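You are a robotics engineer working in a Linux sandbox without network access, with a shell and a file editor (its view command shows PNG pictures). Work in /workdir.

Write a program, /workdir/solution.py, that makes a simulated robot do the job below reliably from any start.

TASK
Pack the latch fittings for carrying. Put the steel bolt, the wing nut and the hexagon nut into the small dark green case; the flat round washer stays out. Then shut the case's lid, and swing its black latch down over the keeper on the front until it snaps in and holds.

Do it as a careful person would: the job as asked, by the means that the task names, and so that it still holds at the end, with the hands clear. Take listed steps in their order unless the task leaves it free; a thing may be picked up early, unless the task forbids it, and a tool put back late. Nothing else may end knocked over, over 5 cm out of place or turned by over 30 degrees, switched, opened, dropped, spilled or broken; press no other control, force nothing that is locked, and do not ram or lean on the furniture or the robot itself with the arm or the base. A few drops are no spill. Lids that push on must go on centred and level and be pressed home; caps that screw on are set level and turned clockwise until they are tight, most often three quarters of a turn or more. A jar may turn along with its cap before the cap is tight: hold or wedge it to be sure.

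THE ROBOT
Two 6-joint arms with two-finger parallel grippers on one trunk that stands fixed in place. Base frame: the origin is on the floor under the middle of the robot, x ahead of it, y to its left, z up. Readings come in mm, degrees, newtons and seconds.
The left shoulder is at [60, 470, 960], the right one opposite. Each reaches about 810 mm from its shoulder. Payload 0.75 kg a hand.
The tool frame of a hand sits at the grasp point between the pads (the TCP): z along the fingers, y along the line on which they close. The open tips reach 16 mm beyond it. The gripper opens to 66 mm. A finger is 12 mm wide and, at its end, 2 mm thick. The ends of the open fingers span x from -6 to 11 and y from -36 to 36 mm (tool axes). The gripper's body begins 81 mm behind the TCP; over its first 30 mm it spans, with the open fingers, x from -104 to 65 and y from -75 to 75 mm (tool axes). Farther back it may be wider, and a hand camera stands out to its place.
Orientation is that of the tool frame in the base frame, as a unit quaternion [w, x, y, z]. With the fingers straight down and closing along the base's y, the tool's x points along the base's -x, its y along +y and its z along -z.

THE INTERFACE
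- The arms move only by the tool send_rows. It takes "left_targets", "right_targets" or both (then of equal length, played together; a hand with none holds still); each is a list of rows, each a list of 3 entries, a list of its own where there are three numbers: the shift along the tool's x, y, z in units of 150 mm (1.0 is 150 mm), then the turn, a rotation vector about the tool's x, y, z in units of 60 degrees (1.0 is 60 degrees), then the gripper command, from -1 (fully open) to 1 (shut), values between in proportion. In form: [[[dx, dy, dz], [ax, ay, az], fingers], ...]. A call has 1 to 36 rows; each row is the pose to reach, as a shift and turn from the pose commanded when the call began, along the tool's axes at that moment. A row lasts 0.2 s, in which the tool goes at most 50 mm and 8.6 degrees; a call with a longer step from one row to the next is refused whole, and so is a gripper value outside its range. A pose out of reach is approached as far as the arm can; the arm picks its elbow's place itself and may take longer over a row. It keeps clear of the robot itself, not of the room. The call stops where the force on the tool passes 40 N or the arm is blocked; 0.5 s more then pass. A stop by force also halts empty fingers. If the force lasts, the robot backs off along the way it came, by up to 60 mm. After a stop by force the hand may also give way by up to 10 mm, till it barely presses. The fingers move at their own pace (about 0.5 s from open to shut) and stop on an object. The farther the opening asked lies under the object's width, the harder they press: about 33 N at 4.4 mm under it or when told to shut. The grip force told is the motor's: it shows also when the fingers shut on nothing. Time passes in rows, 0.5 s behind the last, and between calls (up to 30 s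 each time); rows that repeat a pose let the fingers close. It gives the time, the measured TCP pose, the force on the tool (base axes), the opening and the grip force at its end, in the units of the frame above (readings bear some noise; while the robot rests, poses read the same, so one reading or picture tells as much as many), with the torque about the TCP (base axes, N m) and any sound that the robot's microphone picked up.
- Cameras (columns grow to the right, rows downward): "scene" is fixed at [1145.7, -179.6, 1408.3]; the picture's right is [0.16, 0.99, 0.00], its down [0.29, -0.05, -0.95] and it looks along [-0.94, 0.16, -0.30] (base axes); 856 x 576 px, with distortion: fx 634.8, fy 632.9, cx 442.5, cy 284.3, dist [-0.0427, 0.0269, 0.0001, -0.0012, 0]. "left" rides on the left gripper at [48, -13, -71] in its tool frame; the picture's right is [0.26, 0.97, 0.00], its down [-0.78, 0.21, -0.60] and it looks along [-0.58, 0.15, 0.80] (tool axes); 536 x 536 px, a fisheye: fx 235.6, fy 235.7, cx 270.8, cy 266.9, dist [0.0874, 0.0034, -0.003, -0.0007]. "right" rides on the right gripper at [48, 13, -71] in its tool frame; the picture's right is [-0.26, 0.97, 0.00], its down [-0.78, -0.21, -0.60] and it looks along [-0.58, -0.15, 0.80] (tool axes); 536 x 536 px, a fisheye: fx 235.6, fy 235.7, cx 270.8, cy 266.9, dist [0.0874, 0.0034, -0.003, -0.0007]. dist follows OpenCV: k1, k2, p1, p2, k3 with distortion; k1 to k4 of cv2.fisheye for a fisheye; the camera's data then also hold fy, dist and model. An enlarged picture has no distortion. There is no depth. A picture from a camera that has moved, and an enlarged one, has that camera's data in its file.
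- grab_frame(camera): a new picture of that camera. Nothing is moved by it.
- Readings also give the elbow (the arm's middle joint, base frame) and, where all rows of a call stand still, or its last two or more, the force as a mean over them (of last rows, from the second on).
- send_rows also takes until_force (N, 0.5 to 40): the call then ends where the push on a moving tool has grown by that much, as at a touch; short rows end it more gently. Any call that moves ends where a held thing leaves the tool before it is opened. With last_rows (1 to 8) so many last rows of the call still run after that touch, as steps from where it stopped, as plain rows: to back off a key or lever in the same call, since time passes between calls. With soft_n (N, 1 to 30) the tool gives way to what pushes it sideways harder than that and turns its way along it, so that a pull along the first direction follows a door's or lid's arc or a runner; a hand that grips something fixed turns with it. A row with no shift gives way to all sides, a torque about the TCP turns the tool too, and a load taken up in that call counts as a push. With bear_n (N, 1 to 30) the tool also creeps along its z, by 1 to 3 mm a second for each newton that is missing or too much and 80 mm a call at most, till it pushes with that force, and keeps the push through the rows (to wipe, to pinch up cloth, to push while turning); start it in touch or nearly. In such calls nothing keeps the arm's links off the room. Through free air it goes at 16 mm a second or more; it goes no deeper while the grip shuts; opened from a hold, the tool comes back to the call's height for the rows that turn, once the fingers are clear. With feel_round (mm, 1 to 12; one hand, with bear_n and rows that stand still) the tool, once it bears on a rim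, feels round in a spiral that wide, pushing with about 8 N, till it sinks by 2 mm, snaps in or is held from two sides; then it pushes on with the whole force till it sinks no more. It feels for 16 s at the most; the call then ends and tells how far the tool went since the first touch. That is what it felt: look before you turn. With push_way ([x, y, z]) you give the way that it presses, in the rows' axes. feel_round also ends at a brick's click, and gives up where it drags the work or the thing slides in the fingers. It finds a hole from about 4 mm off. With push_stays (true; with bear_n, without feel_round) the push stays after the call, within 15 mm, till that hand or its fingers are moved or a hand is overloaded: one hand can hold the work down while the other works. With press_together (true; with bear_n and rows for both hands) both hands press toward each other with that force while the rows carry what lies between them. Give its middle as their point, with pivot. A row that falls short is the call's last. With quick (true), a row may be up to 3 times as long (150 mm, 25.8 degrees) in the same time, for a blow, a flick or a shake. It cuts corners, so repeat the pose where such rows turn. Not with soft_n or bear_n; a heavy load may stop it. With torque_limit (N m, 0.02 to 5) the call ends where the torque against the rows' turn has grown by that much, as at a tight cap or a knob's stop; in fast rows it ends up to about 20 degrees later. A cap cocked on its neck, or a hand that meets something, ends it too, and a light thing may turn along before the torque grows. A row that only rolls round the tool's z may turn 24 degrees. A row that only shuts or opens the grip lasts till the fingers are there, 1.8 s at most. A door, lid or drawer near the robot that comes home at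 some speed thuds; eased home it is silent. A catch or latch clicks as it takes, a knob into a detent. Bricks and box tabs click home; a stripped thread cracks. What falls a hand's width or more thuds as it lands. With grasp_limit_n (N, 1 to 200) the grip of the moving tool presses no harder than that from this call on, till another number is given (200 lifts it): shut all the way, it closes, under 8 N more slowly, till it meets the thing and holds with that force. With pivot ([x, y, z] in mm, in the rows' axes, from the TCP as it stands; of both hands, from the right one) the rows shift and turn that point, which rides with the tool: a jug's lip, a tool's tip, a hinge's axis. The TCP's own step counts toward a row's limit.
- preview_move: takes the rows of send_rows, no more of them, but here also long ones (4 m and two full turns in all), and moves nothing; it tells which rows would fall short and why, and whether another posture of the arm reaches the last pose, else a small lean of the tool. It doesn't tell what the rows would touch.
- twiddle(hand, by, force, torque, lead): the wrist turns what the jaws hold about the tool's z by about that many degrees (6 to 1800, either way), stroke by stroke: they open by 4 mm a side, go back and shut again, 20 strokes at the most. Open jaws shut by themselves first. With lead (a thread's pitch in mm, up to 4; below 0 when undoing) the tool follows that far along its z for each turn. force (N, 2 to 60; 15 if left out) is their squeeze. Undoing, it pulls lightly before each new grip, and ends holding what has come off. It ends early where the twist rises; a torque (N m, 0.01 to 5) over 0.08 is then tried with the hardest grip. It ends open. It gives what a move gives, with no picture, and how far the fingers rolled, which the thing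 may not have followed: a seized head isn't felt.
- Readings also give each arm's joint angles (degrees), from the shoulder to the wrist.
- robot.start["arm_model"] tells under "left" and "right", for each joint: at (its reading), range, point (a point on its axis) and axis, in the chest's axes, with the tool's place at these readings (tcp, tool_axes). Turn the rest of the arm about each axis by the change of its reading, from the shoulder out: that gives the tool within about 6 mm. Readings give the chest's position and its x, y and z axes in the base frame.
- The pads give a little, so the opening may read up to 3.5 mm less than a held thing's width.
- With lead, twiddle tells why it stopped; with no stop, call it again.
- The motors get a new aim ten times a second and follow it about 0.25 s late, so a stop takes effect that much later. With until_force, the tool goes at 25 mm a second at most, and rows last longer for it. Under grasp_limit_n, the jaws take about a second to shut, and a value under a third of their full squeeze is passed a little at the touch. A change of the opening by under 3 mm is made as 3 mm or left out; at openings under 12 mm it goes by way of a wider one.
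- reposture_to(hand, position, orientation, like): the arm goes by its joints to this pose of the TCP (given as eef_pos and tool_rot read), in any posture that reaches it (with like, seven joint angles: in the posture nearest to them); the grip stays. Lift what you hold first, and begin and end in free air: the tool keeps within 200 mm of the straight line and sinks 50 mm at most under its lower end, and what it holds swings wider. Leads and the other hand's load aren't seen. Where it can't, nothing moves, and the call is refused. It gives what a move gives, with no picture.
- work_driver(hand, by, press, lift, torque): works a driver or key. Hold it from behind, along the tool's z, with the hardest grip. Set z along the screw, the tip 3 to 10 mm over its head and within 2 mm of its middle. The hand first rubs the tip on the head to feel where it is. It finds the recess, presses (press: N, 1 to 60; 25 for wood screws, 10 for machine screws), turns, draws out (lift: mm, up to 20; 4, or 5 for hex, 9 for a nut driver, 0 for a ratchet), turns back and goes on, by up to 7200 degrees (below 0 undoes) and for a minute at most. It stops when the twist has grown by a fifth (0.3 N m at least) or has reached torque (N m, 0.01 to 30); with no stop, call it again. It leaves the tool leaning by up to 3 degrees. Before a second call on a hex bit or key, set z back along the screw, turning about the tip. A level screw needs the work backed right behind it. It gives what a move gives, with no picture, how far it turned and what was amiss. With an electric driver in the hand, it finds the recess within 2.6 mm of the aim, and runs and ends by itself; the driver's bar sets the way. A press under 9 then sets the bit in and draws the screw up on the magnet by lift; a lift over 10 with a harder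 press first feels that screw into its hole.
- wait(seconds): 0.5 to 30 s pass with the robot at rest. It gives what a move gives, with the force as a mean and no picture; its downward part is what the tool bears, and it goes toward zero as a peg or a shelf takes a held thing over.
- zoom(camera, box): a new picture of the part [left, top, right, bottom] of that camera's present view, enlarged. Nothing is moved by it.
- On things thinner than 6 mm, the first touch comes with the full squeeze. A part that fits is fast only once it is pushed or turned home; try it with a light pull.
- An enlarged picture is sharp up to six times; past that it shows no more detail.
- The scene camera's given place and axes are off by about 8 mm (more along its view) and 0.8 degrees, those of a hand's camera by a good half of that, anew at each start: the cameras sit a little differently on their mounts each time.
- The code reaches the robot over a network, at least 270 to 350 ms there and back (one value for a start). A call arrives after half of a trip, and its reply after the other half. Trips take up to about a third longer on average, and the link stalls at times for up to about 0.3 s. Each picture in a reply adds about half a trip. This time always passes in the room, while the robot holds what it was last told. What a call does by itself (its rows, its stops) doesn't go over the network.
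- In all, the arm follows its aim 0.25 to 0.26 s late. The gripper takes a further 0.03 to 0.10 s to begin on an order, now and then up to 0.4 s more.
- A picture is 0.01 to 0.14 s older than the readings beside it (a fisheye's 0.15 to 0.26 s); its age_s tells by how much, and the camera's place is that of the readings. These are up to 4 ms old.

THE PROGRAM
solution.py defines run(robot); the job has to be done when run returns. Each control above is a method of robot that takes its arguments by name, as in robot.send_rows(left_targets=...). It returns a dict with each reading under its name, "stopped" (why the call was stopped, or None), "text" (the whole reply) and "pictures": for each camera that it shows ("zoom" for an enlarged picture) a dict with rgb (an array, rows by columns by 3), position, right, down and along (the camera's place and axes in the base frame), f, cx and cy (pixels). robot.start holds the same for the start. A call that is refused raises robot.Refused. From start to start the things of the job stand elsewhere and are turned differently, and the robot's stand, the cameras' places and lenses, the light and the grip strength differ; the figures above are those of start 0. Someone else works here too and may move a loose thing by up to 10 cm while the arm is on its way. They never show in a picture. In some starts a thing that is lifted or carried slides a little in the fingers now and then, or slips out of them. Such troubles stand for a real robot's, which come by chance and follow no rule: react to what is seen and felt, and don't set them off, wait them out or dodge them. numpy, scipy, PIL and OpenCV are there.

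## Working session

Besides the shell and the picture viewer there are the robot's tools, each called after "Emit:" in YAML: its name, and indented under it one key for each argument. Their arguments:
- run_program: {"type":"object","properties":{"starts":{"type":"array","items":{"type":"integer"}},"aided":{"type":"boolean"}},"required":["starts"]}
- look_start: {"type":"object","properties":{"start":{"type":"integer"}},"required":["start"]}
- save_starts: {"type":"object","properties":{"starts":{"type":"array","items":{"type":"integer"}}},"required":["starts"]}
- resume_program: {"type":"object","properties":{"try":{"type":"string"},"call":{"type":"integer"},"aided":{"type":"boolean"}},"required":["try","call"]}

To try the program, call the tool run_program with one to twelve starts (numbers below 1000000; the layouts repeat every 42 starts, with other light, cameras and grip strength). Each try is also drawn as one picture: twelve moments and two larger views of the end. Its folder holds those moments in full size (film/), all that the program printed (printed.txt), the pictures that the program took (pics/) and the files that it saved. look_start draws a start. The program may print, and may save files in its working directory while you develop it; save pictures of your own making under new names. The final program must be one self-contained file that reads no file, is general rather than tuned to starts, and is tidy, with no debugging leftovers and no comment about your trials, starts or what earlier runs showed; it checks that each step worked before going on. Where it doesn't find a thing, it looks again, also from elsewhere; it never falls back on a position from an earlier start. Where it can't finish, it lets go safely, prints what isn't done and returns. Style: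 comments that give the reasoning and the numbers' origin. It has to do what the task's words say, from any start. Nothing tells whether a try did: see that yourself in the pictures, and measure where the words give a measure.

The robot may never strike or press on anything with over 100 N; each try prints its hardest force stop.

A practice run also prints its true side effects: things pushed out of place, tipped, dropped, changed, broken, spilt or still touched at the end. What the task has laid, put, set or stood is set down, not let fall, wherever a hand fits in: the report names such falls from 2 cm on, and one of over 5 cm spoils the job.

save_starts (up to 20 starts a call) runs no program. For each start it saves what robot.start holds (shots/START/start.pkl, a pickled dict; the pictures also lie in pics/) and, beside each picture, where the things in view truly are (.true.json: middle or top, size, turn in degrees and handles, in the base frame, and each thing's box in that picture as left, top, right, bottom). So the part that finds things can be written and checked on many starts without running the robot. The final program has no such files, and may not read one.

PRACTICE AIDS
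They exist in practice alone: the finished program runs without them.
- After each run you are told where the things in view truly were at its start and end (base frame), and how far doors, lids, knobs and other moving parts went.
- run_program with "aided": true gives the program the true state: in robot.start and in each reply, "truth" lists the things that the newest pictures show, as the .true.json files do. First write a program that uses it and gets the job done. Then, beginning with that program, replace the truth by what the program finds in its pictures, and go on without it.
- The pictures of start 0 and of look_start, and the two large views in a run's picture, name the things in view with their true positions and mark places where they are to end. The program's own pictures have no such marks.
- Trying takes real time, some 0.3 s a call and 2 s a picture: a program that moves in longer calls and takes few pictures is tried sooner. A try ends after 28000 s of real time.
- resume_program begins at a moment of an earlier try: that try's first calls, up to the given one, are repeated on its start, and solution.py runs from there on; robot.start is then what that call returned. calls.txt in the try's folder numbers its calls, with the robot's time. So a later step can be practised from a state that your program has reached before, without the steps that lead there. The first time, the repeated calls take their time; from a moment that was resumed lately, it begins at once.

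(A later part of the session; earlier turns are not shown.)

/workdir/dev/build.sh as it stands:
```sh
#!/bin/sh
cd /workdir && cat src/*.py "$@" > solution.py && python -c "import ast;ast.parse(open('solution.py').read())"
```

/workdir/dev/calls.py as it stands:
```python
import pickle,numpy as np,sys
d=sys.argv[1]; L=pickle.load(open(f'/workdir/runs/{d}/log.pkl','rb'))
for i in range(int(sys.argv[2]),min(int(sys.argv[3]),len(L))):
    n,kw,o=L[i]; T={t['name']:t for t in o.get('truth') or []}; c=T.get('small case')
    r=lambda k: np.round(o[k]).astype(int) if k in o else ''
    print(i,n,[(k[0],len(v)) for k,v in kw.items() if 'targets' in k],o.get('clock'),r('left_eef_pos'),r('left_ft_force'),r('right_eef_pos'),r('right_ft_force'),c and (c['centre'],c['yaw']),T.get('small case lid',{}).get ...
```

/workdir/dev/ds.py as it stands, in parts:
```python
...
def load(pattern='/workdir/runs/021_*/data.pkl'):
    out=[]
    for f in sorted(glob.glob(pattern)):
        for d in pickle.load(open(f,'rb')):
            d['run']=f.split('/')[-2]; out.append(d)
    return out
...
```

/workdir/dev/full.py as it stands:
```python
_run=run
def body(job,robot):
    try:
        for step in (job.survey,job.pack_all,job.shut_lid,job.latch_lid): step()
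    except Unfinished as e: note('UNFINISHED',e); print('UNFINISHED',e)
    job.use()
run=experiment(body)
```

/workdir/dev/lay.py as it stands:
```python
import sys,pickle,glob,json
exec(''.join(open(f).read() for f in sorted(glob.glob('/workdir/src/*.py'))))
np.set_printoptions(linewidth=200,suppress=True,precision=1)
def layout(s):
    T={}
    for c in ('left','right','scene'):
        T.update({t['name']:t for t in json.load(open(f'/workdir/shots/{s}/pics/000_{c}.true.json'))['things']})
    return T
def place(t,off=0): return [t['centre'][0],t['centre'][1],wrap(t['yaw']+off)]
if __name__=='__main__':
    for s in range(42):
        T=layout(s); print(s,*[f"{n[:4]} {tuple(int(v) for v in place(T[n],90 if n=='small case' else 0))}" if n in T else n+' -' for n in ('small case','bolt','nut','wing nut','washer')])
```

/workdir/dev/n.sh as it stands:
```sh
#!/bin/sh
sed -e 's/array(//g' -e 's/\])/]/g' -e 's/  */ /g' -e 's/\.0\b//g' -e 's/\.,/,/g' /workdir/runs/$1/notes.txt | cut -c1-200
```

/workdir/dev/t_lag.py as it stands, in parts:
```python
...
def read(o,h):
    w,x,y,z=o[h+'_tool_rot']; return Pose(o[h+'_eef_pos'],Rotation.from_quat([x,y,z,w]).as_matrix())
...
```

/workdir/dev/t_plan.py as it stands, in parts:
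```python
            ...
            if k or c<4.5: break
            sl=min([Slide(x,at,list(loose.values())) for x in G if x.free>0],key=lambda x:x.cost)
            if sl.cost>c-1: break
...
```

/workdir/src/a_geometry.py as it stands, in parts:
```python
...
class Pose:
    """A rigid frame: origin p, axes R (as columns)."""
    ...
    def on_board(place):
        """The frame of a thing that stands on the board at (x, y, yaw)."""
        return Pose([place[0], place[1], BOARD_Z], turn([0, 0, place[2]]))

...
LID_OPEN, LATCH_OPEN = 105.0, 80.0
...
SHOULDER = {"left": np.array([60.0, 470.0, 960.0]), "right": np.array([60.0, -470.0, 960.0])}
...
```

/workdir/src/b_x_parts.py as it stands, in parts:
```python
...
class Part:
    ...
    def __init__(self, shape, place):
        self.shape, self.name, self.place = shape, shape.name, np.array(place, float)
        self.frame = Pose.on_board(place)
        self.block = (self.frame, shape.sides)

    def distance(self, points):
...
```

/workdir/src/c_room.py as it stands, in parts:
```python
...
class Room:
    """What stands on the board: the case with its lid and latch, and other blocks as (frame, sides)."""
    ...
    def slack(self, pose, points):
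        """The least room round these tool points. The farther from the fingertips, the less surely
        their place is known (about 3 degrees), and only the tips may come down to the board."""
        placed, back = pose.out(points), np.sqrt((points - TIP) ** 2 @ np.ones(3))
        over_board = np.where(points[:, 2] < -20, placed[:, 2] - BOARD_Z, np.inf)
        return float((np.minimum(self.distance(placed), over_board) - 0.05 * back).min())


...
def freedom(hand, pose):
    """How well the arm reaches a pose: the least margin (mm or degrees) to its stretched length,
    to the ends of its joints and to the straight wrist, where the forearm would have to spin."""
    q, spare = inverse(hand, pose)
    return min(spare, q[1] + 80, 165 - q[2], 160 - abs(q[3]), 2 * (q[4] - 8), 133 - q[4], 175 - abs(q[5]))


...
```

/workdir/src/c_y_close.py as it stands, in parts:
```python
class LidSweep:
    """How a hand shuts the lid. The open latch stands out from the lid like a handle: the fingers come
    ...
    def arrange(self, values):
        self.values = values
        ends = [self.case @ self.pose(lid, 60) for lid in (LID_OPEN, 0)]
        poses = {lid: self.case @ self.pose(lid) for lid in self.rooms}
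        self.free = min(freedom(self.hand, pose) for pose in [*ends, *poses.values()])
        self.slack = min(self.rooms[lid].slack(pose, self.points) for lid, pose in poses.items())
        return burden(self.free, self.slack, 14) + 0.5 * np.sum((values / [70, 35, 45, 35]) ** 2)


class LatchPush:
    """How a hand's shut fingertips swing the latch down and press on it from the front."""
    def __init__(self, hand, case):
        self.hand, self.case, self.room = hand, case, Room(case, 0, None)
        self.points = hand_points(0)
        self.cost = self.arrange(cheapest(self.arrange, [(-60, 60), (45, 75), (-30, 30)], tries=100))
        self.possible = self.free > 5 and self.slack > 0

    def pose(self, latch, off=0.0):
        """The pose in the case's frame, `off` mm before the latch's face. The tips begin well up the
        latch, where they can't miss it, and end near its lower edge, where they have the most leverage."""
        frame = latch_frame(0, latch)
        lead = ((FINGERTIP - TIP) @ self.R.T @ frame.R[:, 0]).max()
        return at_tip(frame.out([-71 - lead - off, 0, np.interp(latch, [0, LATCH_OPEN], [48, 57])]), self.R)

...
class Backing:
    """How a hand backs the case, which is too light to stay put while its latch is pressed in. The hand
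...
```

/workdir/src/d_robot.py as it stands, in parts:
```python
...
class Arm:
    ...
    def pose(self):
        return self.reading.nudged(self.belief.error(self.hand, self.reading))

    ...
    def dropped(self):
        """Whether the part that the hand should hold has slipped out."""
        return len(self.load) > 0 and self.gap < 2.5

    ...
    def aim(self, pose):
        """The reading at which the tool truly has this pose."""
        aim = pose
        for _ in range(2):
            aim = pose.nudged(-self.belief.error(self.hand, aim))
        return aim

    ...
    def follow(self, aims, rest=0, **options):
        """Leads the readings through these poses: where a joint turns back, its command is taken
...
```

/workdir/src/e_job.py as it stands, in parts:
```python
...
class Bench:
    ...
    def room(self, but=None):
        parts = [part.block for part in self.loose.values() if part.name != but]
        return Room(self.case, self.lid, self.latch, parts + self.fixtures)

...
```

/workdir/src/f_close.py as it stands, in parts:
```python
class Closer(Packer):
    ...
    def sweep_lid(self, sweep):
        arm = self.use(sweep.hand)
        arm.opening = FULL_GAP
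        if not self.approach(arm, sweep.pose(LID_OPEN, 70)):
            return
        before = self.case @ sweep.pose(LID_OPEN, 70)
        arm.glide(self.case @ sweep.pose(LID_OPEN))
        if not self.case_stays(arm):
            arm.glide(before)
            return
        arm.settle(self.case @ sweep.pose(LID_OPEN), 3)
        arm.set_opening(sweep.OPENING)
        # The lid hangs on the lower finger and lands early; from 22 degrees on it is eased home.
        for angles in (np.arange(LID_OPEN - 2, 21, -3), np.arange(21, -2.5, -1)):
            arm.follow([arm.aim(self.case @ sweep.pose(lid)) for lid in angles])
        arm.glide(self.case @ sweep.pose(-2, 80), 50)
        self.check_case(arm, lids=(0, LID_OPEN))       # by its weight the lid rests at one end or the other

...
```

```bash
cd /workdir && python - <<'EOF'
import pickle,numpy as np
L=pickle.load(open('runs/032_start35/log.pkl','rb'))
for i in range(70,80):
    n,kw,o=L[i]; T={t['name']:t for t in o.get('truth') or []}; w=T.get('wing nut')
    print(i,n,len(kw.get('right_targets',[])),o.get('clock'),o.get('right_eef_pos'),o.get('right_finger_gap'),o.get('right_grip_force'),w and (w['centre'],w['yaw'],w['tilt']),o.get('heard'),o.get('stopped'))
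EOF
for d in runs/032_*; do s=${d#runs/}; echo "== $s"; sh dev/n.sh $s | grep "\] grasp\|placing\|gripped\|down\|REPLY [^N]\|\] latch\|sweep" | awk '{ $1="";$2=""; printf "%s |", $0} END {print ""}' | sed -e 's/  */ /g' | cut -c1-900; done
```

```text
70 send_rows 2 200.0 [546.6, -156.9, 975.2] 33.8 0.0 ([529.0, -116.0, 931.0], -77.0, 0) None None
71 send_rows 8 202.5 [533.0, -115.6, 944.9] 33.8 0.0 ([529.0, -116.0, 931.0], -77.0, 0) None None
72 send_rows 3 204.1 [533.2, -115.6, 942.6] 20.5 0.0 ([529.0, -116.0, 931.0], -77.0, 0) None None
73 send_rows 2 205.4 [533.4, -116.2, 942.6] 20.1 0.2 ([529.0, -116.0, 931.0], -77.0, 0) None None
74 send_rows 3 207.2 [533.5, -116.7, 941.4] 12.5 24.2 ([528.0, -116.0, 931.0], -76.0, 3) None None
75 send_rows 6 209.2 [546.5, -158.2, 973.6] 11.4 24.6 ([541.0, -159.0, 962.0], -81.0, 11) None None
76 send_rows 36 221.1 [388.5, -26.7, 1053.6] 1.9 23.8 ([413.0, -28.0, 1052.0], 2.0, 64) None None
77 send_rows 2 222.4 [392.9, -21.3, 1040.4] 1.9 24.2 ([418.0, -23.0, 1039.0], 3.0, 63) None None
78 send_rows 3 225.0 [392.9, -21.2, 1040.4] 33.8 0.1 ([366.0, -12.0, 931.0], 91.0, 90) thud None
79 grab_frame 0 None None None None ([366.0, -12.0, 931.0], 91.0, 90) None None
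== 032_start13
 grasp bolt right 0.2 [-34.9 8.4 10.7] 39 26 | gripped bolt 8.3 | placing 0.3 [37.4 6.8 6.6 99. ] [ 7.6 -17.3 -4.5] | down [ 0.1 0.8 -0.7] 8.5 | grasp wing nut right 0 [23.5 0.1 -0. ] 41 34 | gripped wing nut 11.5 | placing 0.2 [37.6 6.8 6.1 7.4] [ 3.9 13.8 176.5] | down [ 0.1 -0.6 -1.2] 11.5 | grasp nut right 0.1 [ 75.7 -22.1 -0.1] 39 28 | gripped nut 15.5 | placing 1 [31.7 6.3 11.8 -0.5] [-20.5 3.2 118.2] | down [1.1 0.7 2.4] 15.3 | sweep right 0.3 35 14 [ 14.1 6.4 -28.1 0. ] | latch right [(0.1, 36, 6), (1.7, 23, 8)] |
== 032_start19
 grasp bolt right 2.7 [ 95.4 -44.1 -17.8] 18 9 | gripped bolt 8.4 | placing 1.9 [45.3 5.3 17.6 99. ] [ 4.8 21.2 0.8] | down [-0.1 0.3 1.7] 8.4 | grasp wing nut right 0 [173.7 0. 0. ] 55 18 | gripped wing nut 11.5 | placing 0.2 [38.8 6.9 6.8 12.9] [ 4.6 -15.2 176.9] | down [ 1.2 0. -1.4] 11.5 | grasp nut left 10.1 [180.4 30.3 0. ] 36 22 | grasp nut left 0.5 [180.4 30.3 0. ] 36 22 | gripped nut 15.4 | placing 1.3 [35.8 6.8 10.3 -5.2] [16.1 1.5 52.5] | down [0.5 0.7 0.1] 15.4 | sweep right 0.2 37 14 [ 14.9 8.8 -21.9 8.1] | latch right [(0, 41, 6), (0, 40, 12)] |
== 032_start21
 grasp bolt right 3.8 [-190. 29.2 -22. ] 32 12 | gripped bolt 9.4 | placing 2.5 [31.7 4.9 17.7 99. ] [ 13.5 -10. 9.1] | down [-0.7 0.6 2.8] 8.7 | grasp wing nut right 2.3 [122.3 0. -0. ] 61 34 | gripped wing nut 11.8 | placing 5 [26.8 5. 24.5 0.8] [ 15.1 14.1 -171. ] | down [-1. -0.2 2. ] 11.7 | grasp nut left 24.6 [-11.9 -18.7 -0.1] 39 29 | grasp nut left 0.2 [-11.4 -18.5 -0.4] 39 21 | gripped nut 15.5 | placing 1.3 [39.9 6.7 9.9 -5.4] [ 7. 10.2 -115.5] | down [0.8 1.1 4.9] 15.5 | sweep right 0.5 38 13 [ 14.9 7.7 -17.1 30.9] | latch right [(0.8, 31, 6), (0.1, 39, 12)] |
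== 032_start22
 grasp bolt left 11.6 [-137.2 5.3 5.1] 40 30 | grasp bolt left 0.3 [-137.1 1.1 6.2] 40 12 | gripped bolt 8.4 | placing 0.6 [35.6 6.8 10.4 99. ] [ 5.9 14.8 0.4] | down [-1.4 0.8 -2.1] 8.4 | grasp wing nut right 5.5 [-18.2 -41.4 -2.6] 33 9 | grasp wing nut right 3.6 [-16.3 -31.6 6.3] 35 9 | gripped wing nut 11.5 | placing 0.6 [34.1 6.5 10.5 7.8] [ 14.3 -15.6 -0.3] | down [-0. -1.1 -2.7] 11.5 | grasp nut left 2.7 [186. 35.4 0.2] 37 15 | gripped nut 15.6 | placing 3.7 [29.7 5.8 18.7 -7.9] [24.3 9. -6. ] | down [ 0.8 -0.4 -1.3] 15.4 | sweep right 0.2 37 14 [ 14.7 6.4 -24.2 1.2] | latch right [(0, 45, 6), (0, 40, 12)] |
== 032_start26
 grasp bolt left 2 [-0.9 0. -0.1] 58 34 | gripped bolt 8.4 | placing 2.3 [27.8 5.3 17.3 99. ] [ 14. 16.2 178.7] | down [ 0.1 1.5 -2.2] 8.4 | grasp wing nut left 7.1 [190. 37.4 15.8] 14 5 | grasp wing nut left 1.2 [ -9.3 -46. -4.5] 32 11 | gripped wing nut 11.5 | placing 0.2 [39.3 6.9 7.3 11.6] [ 4.2 -18.7 -174.8] | down [0.4 0. 0.3] 11.5 | grasp nut left 0.2 [164.6 22.4 -0.1] 39 12 | gripped nut 17.1 | placing 1 [51.1 6.8 7.7 -4.9] [ 13. -5.9 126.6] | down [ 1.9 -0.6 1.4] 16.8 | sweep left 0.4 38 13 [ 15. 8.5 -17.1 25.3] | latch left [(0.4, 32, 6), (0.1, 39, 12)] |
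== 032_start33
 grasp bolt left 2.9 [67.3 0. -0. ] 63 34 | gripped bolt 8.5 | placing 3.7 [26.6 5.1 21. 99. ] [10.6 9. -4.3] | down [ 0.9 -0.4 1.2] 8.5 | grasp wing nut left 3 [190. 7.8 0.2] 42 12 | gripped wing nut 11.5 | placing 5.3 [29.3 4.6 20.3 -9.6] [ 3.7 11.3 -177.3] | down [0.6 0.3 1.8] 11.5 | grasp nut left 3 [-57.3 -10.3 0.1] 40 26 | gripped nut 15.2 | placing 5 [28.6 5.3 22.2 -7.7] [ 25.4 4.8 -123.7] | down [0.3 0.3 2.2] 15.2 | sweep left 0.4 37 14 [ 15.1 8.6 -17.3 25.5] | latch left [(0.3, 33, 6), (0, 62, 12)] |
== 032_start34
 grasp bolt left 3 [102.1 0. 0.1] 40 34 | gripped bolt 8.4 | placing 3.4 [34.6 4.4 20.6 99. ] [ 2.4 13.9 1.8] | down [-0.4 -0.2 -0.5] 8.5 | grasp wing nut right 3.5 [31.2 -0. 0. ] 55 20 | gripped wing nut 11.7 | placing 5 [33.9 2.4 20.3 13.2] [ 12.6 -25.1 87.4] | down [-0.3 -0.3 -0.3] 11.7 | grasp nut left 3.4 [115.2 28.1 0.1] 37 14 | gripped nut 15.5 | placing 4.2 [22.2 5.1 21.5 -1.3] [30.4 -8.8 47. ] | down [1.3 1.1 2. ] 15.2 | grasp nut right 4 [ 8.3 -31.3 2.7] 39 23 | sweep left 0.6 37 14 [ 15.1 7.1 -17.2 34.7] | latch right [(0.1, 42, 6), (0, 67, 12)] |
== 032_start35
 grasp bolt left 0.3 [93.3 0. -0. ] 50 34 | gripped bolt 8.4 | placing 0.6 [35.5 6.6 10.7 99. ] [ 5.5 15.5 -0.6] | down [-0.3 0.4 -1.7] 8.4 | grasp wing nut right 9.6 [ 89.8 -45.5 20.2] 36 6 | grasp wing nut right 4.6 [ 88.7 -45.6 21. ] 37 6 | grasp wing nut right 4.5 [ 90.1 -45.6 21.1] 36 6 | gripped wing nut 12.5 | placing 0.5 [39.4 6.7 10.7 8.7] [ 25.4 -15. 178.5] | grasp nut left 1.3 [-13.5 -23.8 -0.1] 39 28 | gripped nut 15.6 | placing 3.1 [32.5 5.8 18.9 -5.4] [ 7.4 -5. -130.6] | down [ 1.5 2.2 -0.5] 15.6 | grasp wing nut right 0.3 [ 6.7 -24. 0.5] 39 27 | sweep left 0.2 37 14 [ 14.8 8.8 -19.9 9.7] | latch left [(0, 43, 6), (0, 50, 12)] |
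== 032_start38
 grasp bolt left 0.6 [-55.2 0.1 -0. ] 56 34 | gripped bolt 0 | grasp bolt left 0.6 [-57.1 -0. 0. ] 57 34 | grasp bolt left 0.7 [-29. 0.1 -0.1] 62 18 | gripped bolt 8.4 | placing 0.9 [28.6 6.1 10.8 99. ] [ 9.6 18. -179.3] | down [-0.2 0.8 -2.5] 8.4 | grasp wing nut left 5.4 [-30.2 -44.3 -14.9] 21 11 | grasp wing nut right 0.1 [-175.1 3.4 0.2] 39 23 | gripped wing nut 11.6 | placing 0.5 [37.8 6.6 9.8 6.2] [ 12.3 -11.8 5.7] | down [ 2.3 -1. -0.7] 11.6 | grasp nut left 0.3 [-55.2 -0. 0. ] 62 34 | gripped nut 15.2 | placing 2 [37. 6.4 14.6 -5.6] [ -1.3 -0.9 -124.2] | down [0.7 0.2 1.1] 15.2 | sweep left 0.6 38 14 [ 15.1 7. -17.2 34.8] | latch right [(1, 27, 6), (0, 47, 12)] |
== 032_start40
 grasp bolt left 0.6 [83.5 3.9 -0.2] 54 12 | gripped bolt 8.4 | placing 0.9 [36. 6.5 13. 99. ] [ 3. 13. 179.6] | down [-0.7 -1. -2.3] 8.3 | grasp wing nut right 5.9 [-99. -0. 0.] 46 33 | grasp wing nut right 0.1 [-99.4 -0. -0.1] 46 33 | gripped wing nut 11.6 | placing 0.4 [39.7 6.8 8.9 5.3] [ 6.4 -15.6 0.3] | down [-1. 0.5 1.2] 11.6 | grasp nut left 2.2 [-54.2 -11. 0.2] 40 32 | gripped nut 15.3 | placing 4.4 [22.2 4.7 21.7 -0.5] [ 33.7 -1.7 -134.1] | down [-0.1 -1. -1.1] 15.3 | sweep left 0.5 30 14 [ 38. 6.6 -20.6 0. ] | latch left [(0, 40, 6), (0, 66, 12)] |
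== 032_start41
 grasp bolt left 3.6 [-7.5 0. 0. ] 51 22 | gripped bolt 8.5 | placing 4.3 [33. 3. 19.4 99. ] [ 9.8 23.8 -87.5] | down [-1.5 -0.3 -1.8] 8.5 | grasp wing nut right 0.4 [122.9 8.9 -9. ] 64 11 | gripped wing nut 12.2 | placing 0.6 [40.3 6.5 11.2 2.6] [ -7. -18.5 -179.6] | down [ 0.6 -0.2 2.9] 11.5 | grasp nut right 1.5 [ 68.3 -47.2 0. ] 22 10 | gripped nut 15.2 | placing 0.8 [47.2 6.3 13.2 4. ] [ 31.4 -15.1 103.9] | down [ 2.5 -0.7 0.1] 15.2 | sweep right 0.2 37 14 [ 14.7 6.5 -25. 1. ] | latch left [(0, 44, 6), (0, 60, 12)] |
== 032_start8
 grasp bolt left 2 [75.5 0.4 0.1] 60 13 | gripped bolt 8.6 | placing 2.2 [29.4 5.7 17.9 99. ] [ 17.9 17.7 179.1] | down [1.9 0.3 1.1] 8.6 | grasp wing nut left 4.5 [-37. -45.4 -8.8] 25 11 | grasp wing nut right 0.1 [167.7 0.1 -0.1] 55 14 | grasp wing nut right 0.1 [-189.7 0.1 -0.1] 45 16 | gripped wing nut 11.7 | placing 0.4 [37.9 6.4 9.1 9.6] [ 7.8 -15.2 -179.1] | down [ 0.2 -1.2 -0.4] 11.7 | grasp nut left 0.3 [71.6 4.2 -0. ] 58 12 | gripped nut 15.3 | placing 1.9 [36.5 6.3 12.2 -6.9] [ 16.6 -0.6 105.6] | down [ 1. 0.4 -1.1] 15.3 | sweep left 0.5 37 14 [ 15.1 8.2 -17.2 28.3] | latch left [(0.9, 30, 6), (0, 40, 12)] |
```

```bash
cd /workdir && python - <<'EOF'
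import pickle,numpy as np,glob
g=[]
for d in sorted(glob.glob('runs/032_*')):
    L=pickle.load(open(d+'/log.pkl','rb'))
    g+=[o[h+'_finger_gap'] for n,kw,o in L for h in('left','right') if o.get(h+'_finger_gap',99)<2.5]
    out=[]
    for i,(n,kw,o) in enumerate(L):
        T={t['name']:t for t in o.get('truth') or []}; lid=T.get('small case lid',{}).get('now')
        if n=='send_rows' and lid is not None and lid<104 and len(out)<3: out.append((i,len(kw.get('left_targets',kw.get('right_targets'))),lid,T.get('small case latch',{}).get('now'),o.get('heard')))
    print(d[9:],out)
print(np.unique(g,return_counts=True))
EOF
```

```text
start13 [(99, 28, 17.0, 80.0, None), (100, 24, -0.0, 80.0, None), (101, 10, -0.0, 80.0, None)]
start19 [(97, 28, 16.5, 80.0, None), (98, 24, -0.0, 80.0, 'thud'), (99, 9, -0.0, 75.2, None)]
start21 [(136, 28, 15.8, 80.0, None), (137, 24, -0.0, 80.0, 'thud'), (138, 9, -0.0, 79.9, None)]
start22 [(135, 28, 15.9, 80.0, None), (136, 24, -0.0, 79.2, None), (137, 9, -0.0, 70.0, None)]
start26 [(109, 28, 13.5, 80.0, None), (110, 24, -0.0, 73.9, None), (111, 10, -0.0, 66.5, None)]
start33 [(100, 28, 15.3, 80.0, None), (101, 24, -0.0, 80.0, 'thud'), (102, 9, -0.0, 72.6, None)]
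start34 [(102, 28, 14.4, 80.0, None), (103, 24, -0.0, 80.0, 'thud'), (104, 10, -0.0, 72.6, None)]
start35 [(224, 28, 14.6, 80.0, None), (225, 24, -0.0, 80.0, 'thud'), (226, 9, -0.0, 72.4, None)]
start38 [(185, 28, 13.9, 80.0, None), (186, 24, -0.0, 79.7, 'thud'), (187, 9, -0.0, 71.7, None)]
start40 [(131, 28, 15.6, 80.0, None), (132, 24, 7.1, 80.0, None), (133, 10, 4.1, 80.0, None)]
start41 [(107, 28, 16.1, 80.0, None), (108, 24, -0.0, 74.5, 'thud'), (109, 9, -0.0, 67.6, None)]
start8 [(126, 28, 15.7, 80.0, None), (127, 24, -0.0, 80.0, None), (128, 9, -0.0, 78.7, None)]
(array([0. , 1.9]), array([185,   2]))
```

```bash
cd /workdir && python dev/calls.py 032_start40 128 158 | cut -c1-190; python dev/calls.py 032_start34 100 106 | cut -c1-190
```

```text
128 send_rows [('l', 7)] 330.5 [ 550   51 1143] [-22  11  -6] [ 298 -466 1155] [9 0 6] ([435.0, 29.0, 958.0], -83.0) 105.0 80.0  
129 grab_frame [] None     ([435.0, 29.0, 958.0], -83.0) 105.0 80.0  
130 send_rows [('l', 3)] 332.6 [ 550   51 1142] [-22  12  -6] [ 298 -466 1155] [9 1 6] ([435.0, 29.0, 958.0], -83.0) 105.0 80.0  
131 send_rows [('l', 28)] 339.1 [ 356   30 1061] [ 12 -11  -1] [ 298 -466 1155] [8 0 6] ([435.0, 29.0, 958.0], -83.0) 15.6 80.0  
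132 send_rows [('l', 24)] 341.9 [ 348   29 1043] [1 0 1] [ 298 -466 1155] [8 1 7] ([435.0, 29.0, 958.0], -83.0) 7.1 80.0  
133 send_rows [('l', 10)] 343.2 [ 343   32 1036] [ 10 -13  -5] [ 298 -466 1155] [9 0 6] ([435.0, 29.0, 958.0], -83.0) 4.1 80.0  
134 grab_frame [] None     ([435.0, 29.0, 958.0], -83.0) 4.1 80.0  
135 send_rows [('l', 4)] 345.9 [ 339   39 1124] [ 1 -1 -9] [ 298 -466 1155] [9 2 6] ([435.0, 30.0, 958.0], -83.0) -0.0 79.1 thud 
136 grab_frame [] None     ([435.0, 30.0, 958.0], -83.0) -0.0 79.1  
137 send_rows [('l', 31)] 357.1 [ 498  144 1041] [ 3 -1  5] [ 298 -466 1155] [9 1 6] ([435.0, 30.0, 958.0], -83.0) -0.0 79.1  
138 grab_frame [] None     ([435.0, 30.0, 958.0], -83.0) -0.0 79.1  
139 send_rows [('l', 10)] 360.4 [ 511   46 1015] [-24  14   0] [ 298 -466 1155] [8 1 6] ([435.0, 30.0, 958.0], -83.0) -0.0 79.1  
140 send_rows [('l', 3)] 361.8 [ 504   45 1008] [ 27 -12  -3] [ 298 -466 1155] [9 0 6] ([435.0, 30.0, 958.0], -83.0) -0.0 79.1  
141 send_rows [('l', 2)] 363.1 [ 503   47 1007] [ 27 -14  -3] [ 298 -466 1155] [9 0 6] ([435.0, 30.0, 958.0], -83.0) -0.0 79.1  
142 send_rows [('r', 23)] 368.5 [ 503   47 1006] [ 27 -14  -3] [ 292   -3 1048] [ -2 -16  -1] ([435.0, 30.0, 958.0], -83.0) -0.0 79.1  
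143 grab_frame [] None     ([435.0, 30.0, 958.0], -83.0) -0.0 79.1  
144 send_rows [('r', 6)] 371.1 [ 503   47 1006] [ 27 -14  -2] [ 342    6 1029] [ -6 -19  -2] ([435.0, 30.0, 958.0], -83.0) -0.0 79.1  
145 grab_frame [] None     ([435.0, 30.0, 958.0], -83.0) -0.0 79.1  
146 send_rows [('r', 2)] 372.9 [ 503   47 1006] [ 27 -14  -2] [ 344    5 1027] [ 2 12  4] ([435.0, 30.0, 958.0], -83.0) -0.0 79.1  
147 send_rows [('r', 20)] 377.7 [ 503   47 1006] [ 26 -14  -2] [357   6 977] [ -7 -18   0] ([436.0, 30.0, 958.0], -83.0) -0.0 5.6  
148 send_rows [('r', 4), ('l', 4)] 379.4 [ 504   43 1016] [-20  11   1] [359   3 974] [ 4 17 -1] ([438.0, 30.0, 958.0], -83.0) -0.0 5.6  
149 send_rows [('r', 4), ('l', 4)] 381.1 [ 502   40 1013] [-11   9   2] [363   0 975] [ 1 14 -3] ([441.0, 30.0, 958.0], -83.0) -0.0 5.3  
150 send_rows [('r', 4), ('l', 4)] 382.7 [ 503   38 1013] [-19  14   1] [365  -3 976] [-2 20 -1] ([442.0, 29.0, 958.0], -84.0) -0.0 4.8  
151 send_rows [('r', 4), ('l', 4)] 384.3 [ 503   37 1013] [-14  15   1] [365  -4 975] [-7 21 -2] ([442.0, 29.0, 958.0], -84.0) -0.0 4.2  
152 send_rows [('r', 4), ('l', 4)] 385.9 [ 503   36 1013] [-5 16  2] [368  -8 973] [-10  18  -3] ([442.0, 28.0, 958.0], -84.0) -0.0 0.2 click 
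153 send_rows [('r', 6), ('l', 6)] 387.9 [ 504   35 1013] [-2  3  0] [368  -8 973] [ 0  6 -4] ([443.0, 27.0, 958.0], -84.0) -0.0 0.1  
154 send_rows [('r', 5)] 389.7 [ 504   35 1013] [-3  3  2] [324 -15 979] [ 6 19 -3] ([443.0, 27.0, 958.0], -84.0) -0.0 -0.0  
155 send_rows [('l', 3)] 391.1 [ 517   35 1022] [-30  14  -2] [324 -15 979] [ 5 18 -3] ([443.0, 27.0, 958.0], -84.0) -0.0 -0.0  
156 send_rows [('l', 9)] 393.8 [ 510  113 1063] [ 28 -10   0] [324 -15 979] [ 5 18 -4] ([443.0, 27.0, 958.0], -84.0) -0.0 -0.0  
157 send_rows [('l', 22)] 399.0 [ 305  472 1159] [13 -2  9] [324 -15 979] [ 6 18 -4] ([443.0, 27.0, 958.0], -84.0) -0.0 -0.0  
100 grab_frame [] None     ([454.0, 0.0, 958.0], -98.0) 105.0 80.0  
101 send_rows [('l', 3)] 270.2 [ 570   -3 1151] [-16  11  -5] [ 296 -475 1152] [12  1  8] ([454.0, 0.0, 958.0], -98.0) 105.0 80.0  
102 send_rows [('l', 28)] 276.8 [ 388   26 1062] [ 16 -10  -3] [ 296 -475 1152] [11  1  7] ([454.0, 0.0, 958.0], -98.0) 14.4 80.0  
103 send_rows [('l', 24)] 282.5 [ 373   28 1002] [2 1 6] [ 296 -475 1152] [11  1  7] ([454.0, 0.0, 958.0], -98.0) -0.0 80.0 thud 
104 send_rows [('l', 10)] 285.4 [ 361  103 1023] [ 10 -12  -4] [ 296 -475 1152] [12  1  7] ([454.0, 0.0, 958.0], -98.0) -0.0 72.6  
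105 grab_frame [] None     ([454.0, 0.0, 958.0], -98.0) -0.0 72.6  
```

```bash
cd /workdir && grep -h "REPLY" runs/032_*/notes.txt | grep -v "heard: \(thud\|click\)'\]$" | cut -c1-330; python - <<'EOF'
import pickle
L=pickle.load(open('/workdir/runs/032_start40/log.pkl','rb'))
for i in (130,131,132,133,135): print(i,L[i][2]['left_joint angles'],L[i][2]['left_tool_rot'],L[i][2]['left_elbow'])
print(L[132][2]['text'][-700:])
EOF
```

```text
[132 p51]    REPLY None ['left hand out of reach, approached as far as the arm can: row 10 (row 10: joint 6 at its end (1 is at the shoulder); short by 5.0 mm and 1.0 degrees)']
[133 p51]    REPLY None ['left hand out of reach, approached as far as the arm can: row 2 (row 2: joint 6 at its end (1 is at the shoulder); short by 4.0 mm and 3.0 degrees)']
130 [25.1, 35.5, 0.0, 54.6, 81.1, 60.2, 112.1] [0.514, 0.627, -0.418, 0.41] [261.9, 375.0, 1169.9]
131 [54.2, 2.5, 0.0, 107.5, 32.4, 9.3, 78.6] [0.031, -0.386, 0.765, -0.515] [103.0, 411.1, 1257.0]
132 [58.5, 3.0, 0.0, 111.6, -68.2, 4.7, 174.1] [0.104, -0.36, 0.77, -0.517] [98.9, 406.0, 1255.8]
133 [59.3, 2.7, 0.0, 112.8, -72.0, 6.0, 173.4] [0.129, -0.332, 0.787, -0.505] [98.0, 407.1, 1257.0]
135 [59.4, -3.7, 0.0, 103.4, -19.3, 17.9, 120.5] [0.128, -0.334, 0.781, -0.511] [79.8, 436.0, 1262.9]
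ft_joint angles: [58.5, 3.0, 0.0, 111.6, -68.2, 4.7, 174.1]
left_elbow: [98.9, 406.0, 1255.8]
left hand out of reach, approached as far as the arm can: row 10 (row 10: joint 6 at its end (1 is at the shoulder); short by 5.0 mm and 1.0 degrees)
right_eef_pos: [298.2, -465.7, 1154.7]
right_tool_rot: [-0.014, 0.016, 1.0, 0.015]
right_ft_force: [8.0, 0.6, 6.7]
right_ft_torque: [0.05, -0.37, 0.0]
right_finger_gap: 32.3
right_grip_force: 0.1
right_joint angles: [-0.4, -19.2, 0.0, 91.4, 1.8, 109.3, 2.0]
right_elbow: [17.8, -469.9, 1263.0]
left joints allow a turn about the tool's z of: [360.0, -10.0]
chest position: [-0.2, -0.0, 960.2]
chest axes: [[1.0, 0.0, 0.0], [0.0, 1.0, 0.0], [0.0, 0.0, 1.0]]
```

```bash
cd /workdir && for d in runs/032_*; do s=${d#runs/}; echo "$s n=$(grep -c squeeze $d/notes.txt) $(sh dev/n.sh $s | grep squeeze | tail -1 | cut -c1-160)"; done; sh dev/n.sh 032_start38 | grep "squeeze\|released"
```

```text
032_start13 n=5 [118 p43] squeeze 21 ([-68, 14, 42.], [ -8, -23, -0.]) ([61, 6, 84.], [ 2, -4, 6.]) [484, -206, 958] -97 t0 lid -0 latch -0
032_start19 n=6 [116 p31] squeeze 26 ([-64, 17, 38.], [-17, -17, -2.]) ([60, 8, 78.], [ 2, -11, 6.]) [440, -60, 960] -88 t1 lid -0 latch -0
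032_start21 n=5 [156 p58] squeeze 21 ([-67, 17, 41.], [-11, -12, -4.]) ([54, -0, 85.], [ 3, -7, 5.]) [518, -74, 958] -95 t0 lid -0 latch -0
032_start22 n=5 [153 p50] squeeze 21 ([-66, 15, 43.], [-10, -22, -1.]) ([61, 8, 80.], [-1, -9, 5.]) [451, -66, 958] -93 t0 lid -0 latch -0
032_start26 n=4 [126 p38] squeeze 15 ([-69, -11, 45.], [-5, 22, -2.]) ([58, 0, 87.], [6, 5, 6.]) [508, 83, 958] -89 t0 lid -0 latch -0
032_start33 n=5 [120 p46] squeeze 21 ([-72, -9, 44.], [-10, 19, -1.]) ([48, 6, 83.], [-4, 12, 4.]) [497, 27, 958] -89 t0 lid -0 latch -0
032_start34 n=5 [122 p50] squeeze 21 ([-71, 13, 47.], [-13, -8, -4.]) ([57, 7, 79.], [ -7, -16, 4.]) [460, 3, 958] -98 t0 lid -0 latch -0
032_start35 n=6 [243 p133] squeeze 26 ([-68, -17, 41.], [-17, 20, -2.]) ([59, -7, 80.], [ 2, 13, 7.]) [432, 35, 958] -92 t0 lid -0 latch -0
032_start38 n=8 [208 p90] squeeze 36 ([-68, 27, 43.], [-16, -2, -3.]) ([54, 2, 80.], [ 4, -28, 8.]) [488, 85, 958] -107 t0 lid -0 latch 0.5
032_start40 n=5 [152 p56] squeeze 21 ([-70, -15, 44.], [-10, 18, -3.]) ([ 57, -12, 89.], [-5, 16, 2.]) [442, 28, 958] -84 t0 lid -0 latch 0.2
032_start41 n=6 [128 p53] squeeze 26 ([-69, -16, 44.], [-16, 14, -2.]) ([57, -8, 81.], [ 4, 15, 6.]) [404, -61, 958] -86 t0 lid -0 latch -0
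032_start8 n=5 [144 p58] squeeze 21 ([-68, -13, 39.], [-12, 17, -3.]) ([56, 1, 84.], [4, 7, 5.]) [480, 50, 958] -91 t0 lid -0 latch -0
[201 p90] squeeze 0 ([-77, 2, 50.], [ 5, -13, -3.]) ([58, -9, 84.], [-21, -16, 1.]) [480, 76, 958] -103 t0 lid -0 latch 5.8
[202 p90] squeeze 5 ([-75, 6, 48.], [ 2, -8, -6.]) ([52, -4, 82.], [-1, -4, 4.]) [482, 76, 958] -103 t0 lid -0 latch 5.5
[203 p90] squeeze 10 ([-74, 7, 49.], [ -1, -15, -3.]) ([53, -3, 82.], [-11, -17, 3.]) [483, 76, 958] -103 t0 lid -0 latch 5.2
[204 p90] squeeze 15 ([-74, 10, 50.], [ -4, -13, -3.]) ([52, -2, 82.], [ -5, -15, 6.]) [483, 78, 958] -103 t0 lid -0 latch 4.9
[205 p90] squeeze 21 ([-73, 12, 49.], [-8, -9, -4.]) ([52, 1, 81.], [ -7, -20, 6.]) [484, 81, 958] -104 t0 lid -0 latch 4.5
[206 p90] squeeze 26 ([-73, 15, 47.], [-10, -12, -1.]) ([52, 1, 81.], [ 6, -16, 8.]) [485, 82, 958] -105 t0 lid -0 latch 4
[207 p90] squeeze 31 ([-70, 20, 46.], [-14, -10, -1.]) ([54, 2, 80.], [ 2, -24, 6.]) [488, 85, 958] -107 t0 lid -0 latch 3.7
[208 p90] squeeze 36 ([-68, 27, 43.], [-16, -2, -3.]) ([54, 2, 80.], [ 4, -28, 8.]) [488, 85, 958] -107 t0 lid -0 latch 0.5
[209 p90] released ([-67, 27, 45.], [-0, 0, -2.]) ([55, 2, 80.], [-21, -14, 3.]) [489, 86, 958] -108 t0 lid -0 latch 0.3
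```

```bash
cd /workdir && python - <<'EOF'
p='src/d_robot.py'; s=open(p).read()
s=s.replace('''        """Whether the part that the hand should hold has slipped out."""
        return len(self.load) > 0 and self.gap < 2.5''','''        """Whether the part that the hand should hold has slipped out. Empty fingers read 0; a wing nut
        that has turned in them and hangs by a wing still reads about 2 mm."""
        return len(self.load) > 0 and self.gap < 0.7''')
open(p,'w').write(s)

p='src/c_y_close.py'; s=open(p).read()
s=s.replace('''        ends = [self.case @ self.pose(lid, 60) for lid in (LID_OPEN, 0)]
        poses = {lid: self.case @ self.pose(lid) for lid in self.rooms}
        self.free = min(freedom(self.hand, pose) for pose in [*ends, *poses.values()])
        self.slack = min(self.rooms[lid].slack(pose, self.points) for lid, pose in poses.items())
''','''        way = [(LID_OPEN, 60), *((lid, 0) for lid in np.linspace(LID_OPEN, -4, 12)), (0, 30), (0, 60)]
        self.free = min(freedom(self.hand, self.case @ self.pose(lid, back)) for lid, back in way)
        self.slack = min(room.slack(self.case @ self.pose(lid), self.points) for lid, room in self.rooms.items())
''')
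s=s.replace('''        self.hand, self.case, self.room = hand, case, Room(case, 0, None)
''','''        self.hand, self.side, self.case, self.room = hand, np.sign(SHOULDER[hand][1]), case, Room(case, 0, None)
''')
s=s.replace('''        latch, where they can't miss it, and end near its lower edge, where they have the most leverage."""
''','''        latch, where they can't miss it, and end near its lower edge, where they have the most leverage.
        They keep 6 mm beyond its middle, since they creep toward their own side while they press."""
''')
s=s.replace("frame.out([-71 - lead - off, 0, np.interp","frame.out([-71 - lead - off, -6 * self.side, np.interp")
open(p,'w').write(s)

p='src/f_close.py'; s=open(p).read()
s=s.replace('''        # The lid hangs on the lower finger and lands early; from 22 degrees on it is eased home.
        for angles in (np.arange(LID_OPEN - 2, 21, -3), np.arange(21, -2.5, -1)):
            arm.follow([arm.aim(self.case @ sweep.pose(lid)) for lid in angles])
''','''        # The lid hangs on the lower finger and lands some 7 degrees early; it is eased home at 2 degrees a second.
        for angles in (np.r_[LID_OPEN - 2:21:-3, 20:13:-1.5], np.r_[13:1:-0.4, 1:-2.5:-1]):
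            arm.follow([arm.aim(self.case @ sweep.pose(lid)) for lid in angles])
''')
open(p,'w').write(s)
EOF
cat dev/t_close.py; cat > dev/t_close2.py <<'EOF'
exec(open('/workdir/dev/lay.py').read().split("if __name__")[0])
from multiprocessing import Pool
def work(at):
    case=Pose.on_board(at); S=min((LidSweep(h,case) for h in SHOULDER),key=lambda s:s.cost)
    b,p=min([(Backing(h,case),LatchPush(o,case)) for h,o in (('left','right'),('right','left'))],key=lambda x:x[0].cost+x[1].cost)
    return f"{np.array(at).astype(int)} sweep {S.hand[0]} {S.cost:.1f} f{S.free:.0f} s{S.slack:.0f} {S.values.round()} | back {b.hand[0]} {b.cost:.1f} f{b.free:.0f} s{b.slack:.0f} push {p.cost:.1f} f{p.free:.0f} s{p.slack:.0f}"+('' if S.possible and b.possible and p.possible else ' NO')
if __name__=='__main__':
    A=[place(layout(s)['small case'],90) for s in range(42)]+[[435,29,7]]
    with Pool(2) as P: print('\n'.join(P.map(work,A,1)))
EOF
time OMP_NUM_THREADS=1 python dev/t_close2.py
```

```text
exec(open('/workdir/dev/lay.py').read().split("if __name__")[0])
import time
for s in map(int,sys.argv[1:]):
    c=place(layout(s)['small case'],90); case=Pose.on_board(c); t=time.time(); o=f'{s} {np.round(c)}'
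    for H in SHOULDER:
        if np.sign(SHOULDER[H][1])*c[1]<-50: continue
        O='left' if H=='right' else 'right'
        l=LidSweep(H,case); b=Backing(H,case); p=LatchPush(O,case)
        bv=cheapest(b.arrange,[(-10, 45), (45, 92), (30, 110), (0, 30), (45, 64)], tries=200)
        o+=f'\n   {H} lid {l.cost:.1f} f{l.free:.0f} s{l.slack:.0f} {l.values.round()} | back {b.cost:.1f} f{b.free:.0f} s{b.slack:.0f} {bv.round()} | push {p.cost:.1f} f{p.free:.0f} s{p.slack:.0f} az{np.degrees(np.arctan2(p.R[1,2],p.R[0,2])):.0f} t{np.degrees(np.arccos(-p.R[2,2])):.0f}'
    print(o,f'{time.time()-t:.0f}s',flush=True)
[405  66   6] sweep l 0.6 f30 s12 [ 13.   5. -23.   0.] | back l 0.0 f41 s6 push 0.0 f57 s12
[475  56  -8] sweep l 0.6 f38 s14 [ 15.   8. -17.  32.] | back r 0.7 f30 s6 push 0.0 f59 s12
[446  53   1] sweep l 0.2 f37 s14 [ 15.   9. -21.   9.] | back l 0.0 f42 s6 push 0.0 f41 s12
[472 -43  -1] sweep r 0.3 f38 s14 [ 15.   9. -17.  21.] | back r 0.1 f39 s6 push 0.0 f45 s12
[435   0   0] sweep l 0.3 f37 s14 [ 15.   9. -20.  16.] | back r 0.1 f40 s6 push 0.0 f57 s12
[435   0   0] sweep l 0.3 f37 s14 [ 15.   9. -20.  16.] | back r 0.1 f40 s6 push 0.0 f57 s12
[421  49  -8] sweep l 0.3 f36 s13 [ 15.   9. -18.  13.] | back r 0.0 f42 s6 push 0.0 f58 s12
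[401  11  -5] sweep l 0.2 f37 s14 [ 15.   9. -19.  10.] | back r 0.0 f40 s6 push 0.0 f61 s12
[488  61  -1] sweep l 0.4 f38 s14 [ 15.   8. -17.  27.] | back l 0.5 f31 s6 push 0.0 f39 s12
[342  99  -4] sweep l 0.5 f31 s13 [ 13.   6. -35.   0.] | back r 0.0 f48 s6 push 0.0 f50 s12
[351 -39  -5] sweep l 0.5 f30 s12 [ 14.   5. -21.   0.] | back r 0.0 f40 s6 push 0.0 f53 s12
[450  68  -8] sweep l 0.3 f38 s14 [ 15.   9. -17.  21.] | back r 0.2 f34 s6 push 0.0 f54 s12
[428 -28   2] sweep r 0.2 f38 s14 [ 15.   9. -19.  11.] | back r 0.1 f42 s6 push 0.0 f52 s12
[ 475 -212   -2] sweep r 0.3 f35 s14 [ 14.   6. -28.   1.] | back r 0.2 f35 s6 push 2.3 f18 s8
[458  74   0] sweep l 0.2 f37 s14 [ 15.   9. -20.  11.] | back l 0.1 f43 s6 push 0.0 f40 s12
[468  -6   9] sweep l 0.9 f25 s11 [ 13.   6. -20.   6.] | back l 0.1 f41 s6 push 0.0 f68 s12
[359  15   6] sweep r 0.2 f36 s13 [ 14.   6. -22.   1.] | back l 0.0 f45 s6 push 0.0 f56 s12
[406  60   2] sweep l 0.3 f33 s14 [ 14.   6. -24.   0.] | back l 0.0 f42 s6 push 0.0 f45 s12
[451  28  -1] sweep l 0.3 f38 s14 [ 15.   9. -18.  18.] | back l 0.1 f40 s6 push 0.0 f54 s12
[445 -76   1] sweep r 0.2 f37 s14 [ 15.   9. -22.   7.] | back r 0.0 f41 s6 push 0.0 f39 s12
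[451 -17   2] sweep r 0.4 f38 s14 [ 15.   9. -17.  23.] | back l 0.1 f37 s6 push 0.0 f63 s12
[527 -88  -5] sweep r 0.5 f37 s13 [ 15.   8. -17.  29.] | back r 0.7 f31 s6 push 0.1 f39 s12
[456 -83  -4] sweep r 0.2 f37 s14 [ 15.   7. -24.   1.] | back r 0.0 f40 s6 push 0.0 f40 s12
[410  49  -2] sweep l 0.2 f37 s14 [ 15.   7. -25.   0.] | back l 0.0 f40 s6 push 0.0 f40 s12
[480  56  -8] sweep l 0.6 f38 s14 [ 15.   7. -17.  34.] | back r 1.0 f28 s6 push 0.0 f59 s12
[379  -4   8] sweep r 0.2 f37 s14 [ 15.   9. -20.   8.] | back l 0.0 f41 s6 push 0.0 f62 s12
[515  81   4] sweep l 0.4 f38 s13 [ 15.   8. -17.  27.] | back l 0.4 f32 s6 push 0.1 f39 s12
[435  50   0] sweep l 0.2 f37 s14 [ 15.   8. -21.   6.] | back l 0.0 f45 s6 push 0.0 f41 s12
[435  50   0] sweep l 0.2 f37 s14 [ 15.   8. -21.   6.] | back l 0.0 f45 s6 push 0.0 f41 s12
[435  50   0] sweep l 0.2 f37 s14 [ 15.   8. -21.   6.] | back l 0.0 f45 s6 push 0.0 f41 s12
[435  50   0] sweep l 0.2 f37 s14 [ 15.   8. -21.   6.] | back l 0.0 f45 s6 push 0.0 f41 s12
[375  24  -5] sweep l 0.2 f36 s14 [ 15.   7. -25.   0.] | back l 0.0 f41 s6 push 0.0 f44 s12
[429 144   0] sweep l 0.3 f35 s14 [ 14.   6. -31.   1.] | back l 0.1 f39 s6 push 0.3 f38 s11
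[486  29   2] sweep l 0.5 f37 s13 [ 15.   8. -17.  28.] | back l 0.4 f32 s6 push 0.0 f58 s12
[454   0  -8] sweep l 0.7 f36 s13 [ 15.   7. -17.  37.] | back r 0.0 f43 s6 push 0.0 f68 s12
[435  50   0] sweep l 0.2 f37 s14 [ 15.   8. -21.   6.] | back l 0.0 f45 s6 push 0.0 f41 s12
[487  48  -4] sweep l 0.6 f37 s13 [ 15.   7. -17.  33.] | back l 1.4 f25 s6 push 0.0 f40 s12
[432 -35   6] sweep r 0.3 f38 s14 [ 15.   9. -17.  17.] | back l 0.1 f42 s6 push 0.0 f63 s12
[492  83  -9] sweep l 0.6 f37 s14 [ 15.   7. -17.  34.] | back r 2.6 f20 s5 push 0.0 f52 s12
[397 -68   9] sweep r 0.2 f36 s14 [ 15.   7. -26.   3.] | back l 0.0 f45 s6 push 0.0 f51 s12
[447  42   4] sweep l 0.2 f36 s13 [ 14.   7. -22.   4.] | back l 0.0 f50 s6 push 0.0 f59 s12
[396 -57   3] sweep r 0.3 f36 s14 [ 14.   6. -28.   0.] | back l 0.0 f41 s6 push 0.0 f60 s12
[435  29   7] sweep l 0.7 f28 s11 [ 13.   6. -22.   5.] | back l 0.0 f44 s6 push 0.0 f64 s12
real	4m2.712s
user	7m52.886s
sys	0m0.168s
```

```bash
cd /workdir && python - <<'EOF'
p='src/b_x_parts.py'; s=open(p).read()
s=s.replace('''        self.block = (self.frame, shape.sides)
''','''        self.block = (self.frame, shape.sides + np.tile([4, -4], 3))      # as an obstacle; a brush does it no harm
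''')
open(p,'w').write(s)
EOF
sed -i 's/Slide(x,at,list(loose.values()))/Slide(x,at,list(loose.values()),min(world(s)[0][0]-45,min(q.place[0] for q in world(s)[1].values())+20))/' dev/t_plan.py
OMP_NUM_THREADS=1 python dev/t_plan.py 35 3 1 & OMP_NUM_THREADS=1 python dev/t_plan.py 11 23 17; wait; dev/build.sh dev/devlog.py dev/full.py
```

```text
11 bolt l 0.0 > 0.6 f33 s6 d9 a99 | SLIDE[-45 -94   5] 9.9>2.1 | wing r 0.5 > 0.5 f41 s7 d10 a5 | nut l 0.0 > 4.1 f27 s5 d22 a-3 21
35 bolt l 0.0 > 0.4 f36 s7 d9 a99 | SLIDE[-45 -71   0] 9.0>3.7 | wing r 2.6 > 0.3 f41 s7 d8 a11 | nut l 0.2 > 3.2 f28 s6 d18 a-6 26
23 bolt l 0.0 > 0.9 f35 s6 d12 a99 | SLIDE[-55 -53   1] 4.7>1.1 | wing r 0.4 > 0.8 f39 s6 d13 a3 | nut l 0.0 > 1.5 f38 s7 d11 a-6 23
3 SLIDE[-45  84  -7] 5.6>2.0 | bolt l 0.1 > 0.5 f39 s7 d10 a99 | SLIDE[  0 -83   1] 4.9>1.8 | wing r 0.0 > 0.6 f36 s6 d11 a7 | SLIDE[ 0 81 -8] 5.2>2.0 | nut l 0.2 > 1.7 f35 s6 d13 a-6 40
17 bolt l 0.0 > 0.1 f44 s7 d4 a99 | SLIDE[-23 -46  17] 5.7>2.6 | wing r 0.9 > 0.7 f35 s7 d12 a11 | nut l 0.0 > 1.5 f35 s6 d15 a-2 26
1 bolt l 0.0 > 1.2 f33 s6 d14 a99 | SLIDE[-50 -65  18] 10.9>3.0 | wing r 0.4 > 1.2 f36 s6 d15 a5 | nut l 0.0 > 5.2 f25 s5 d24 a-4 19
```

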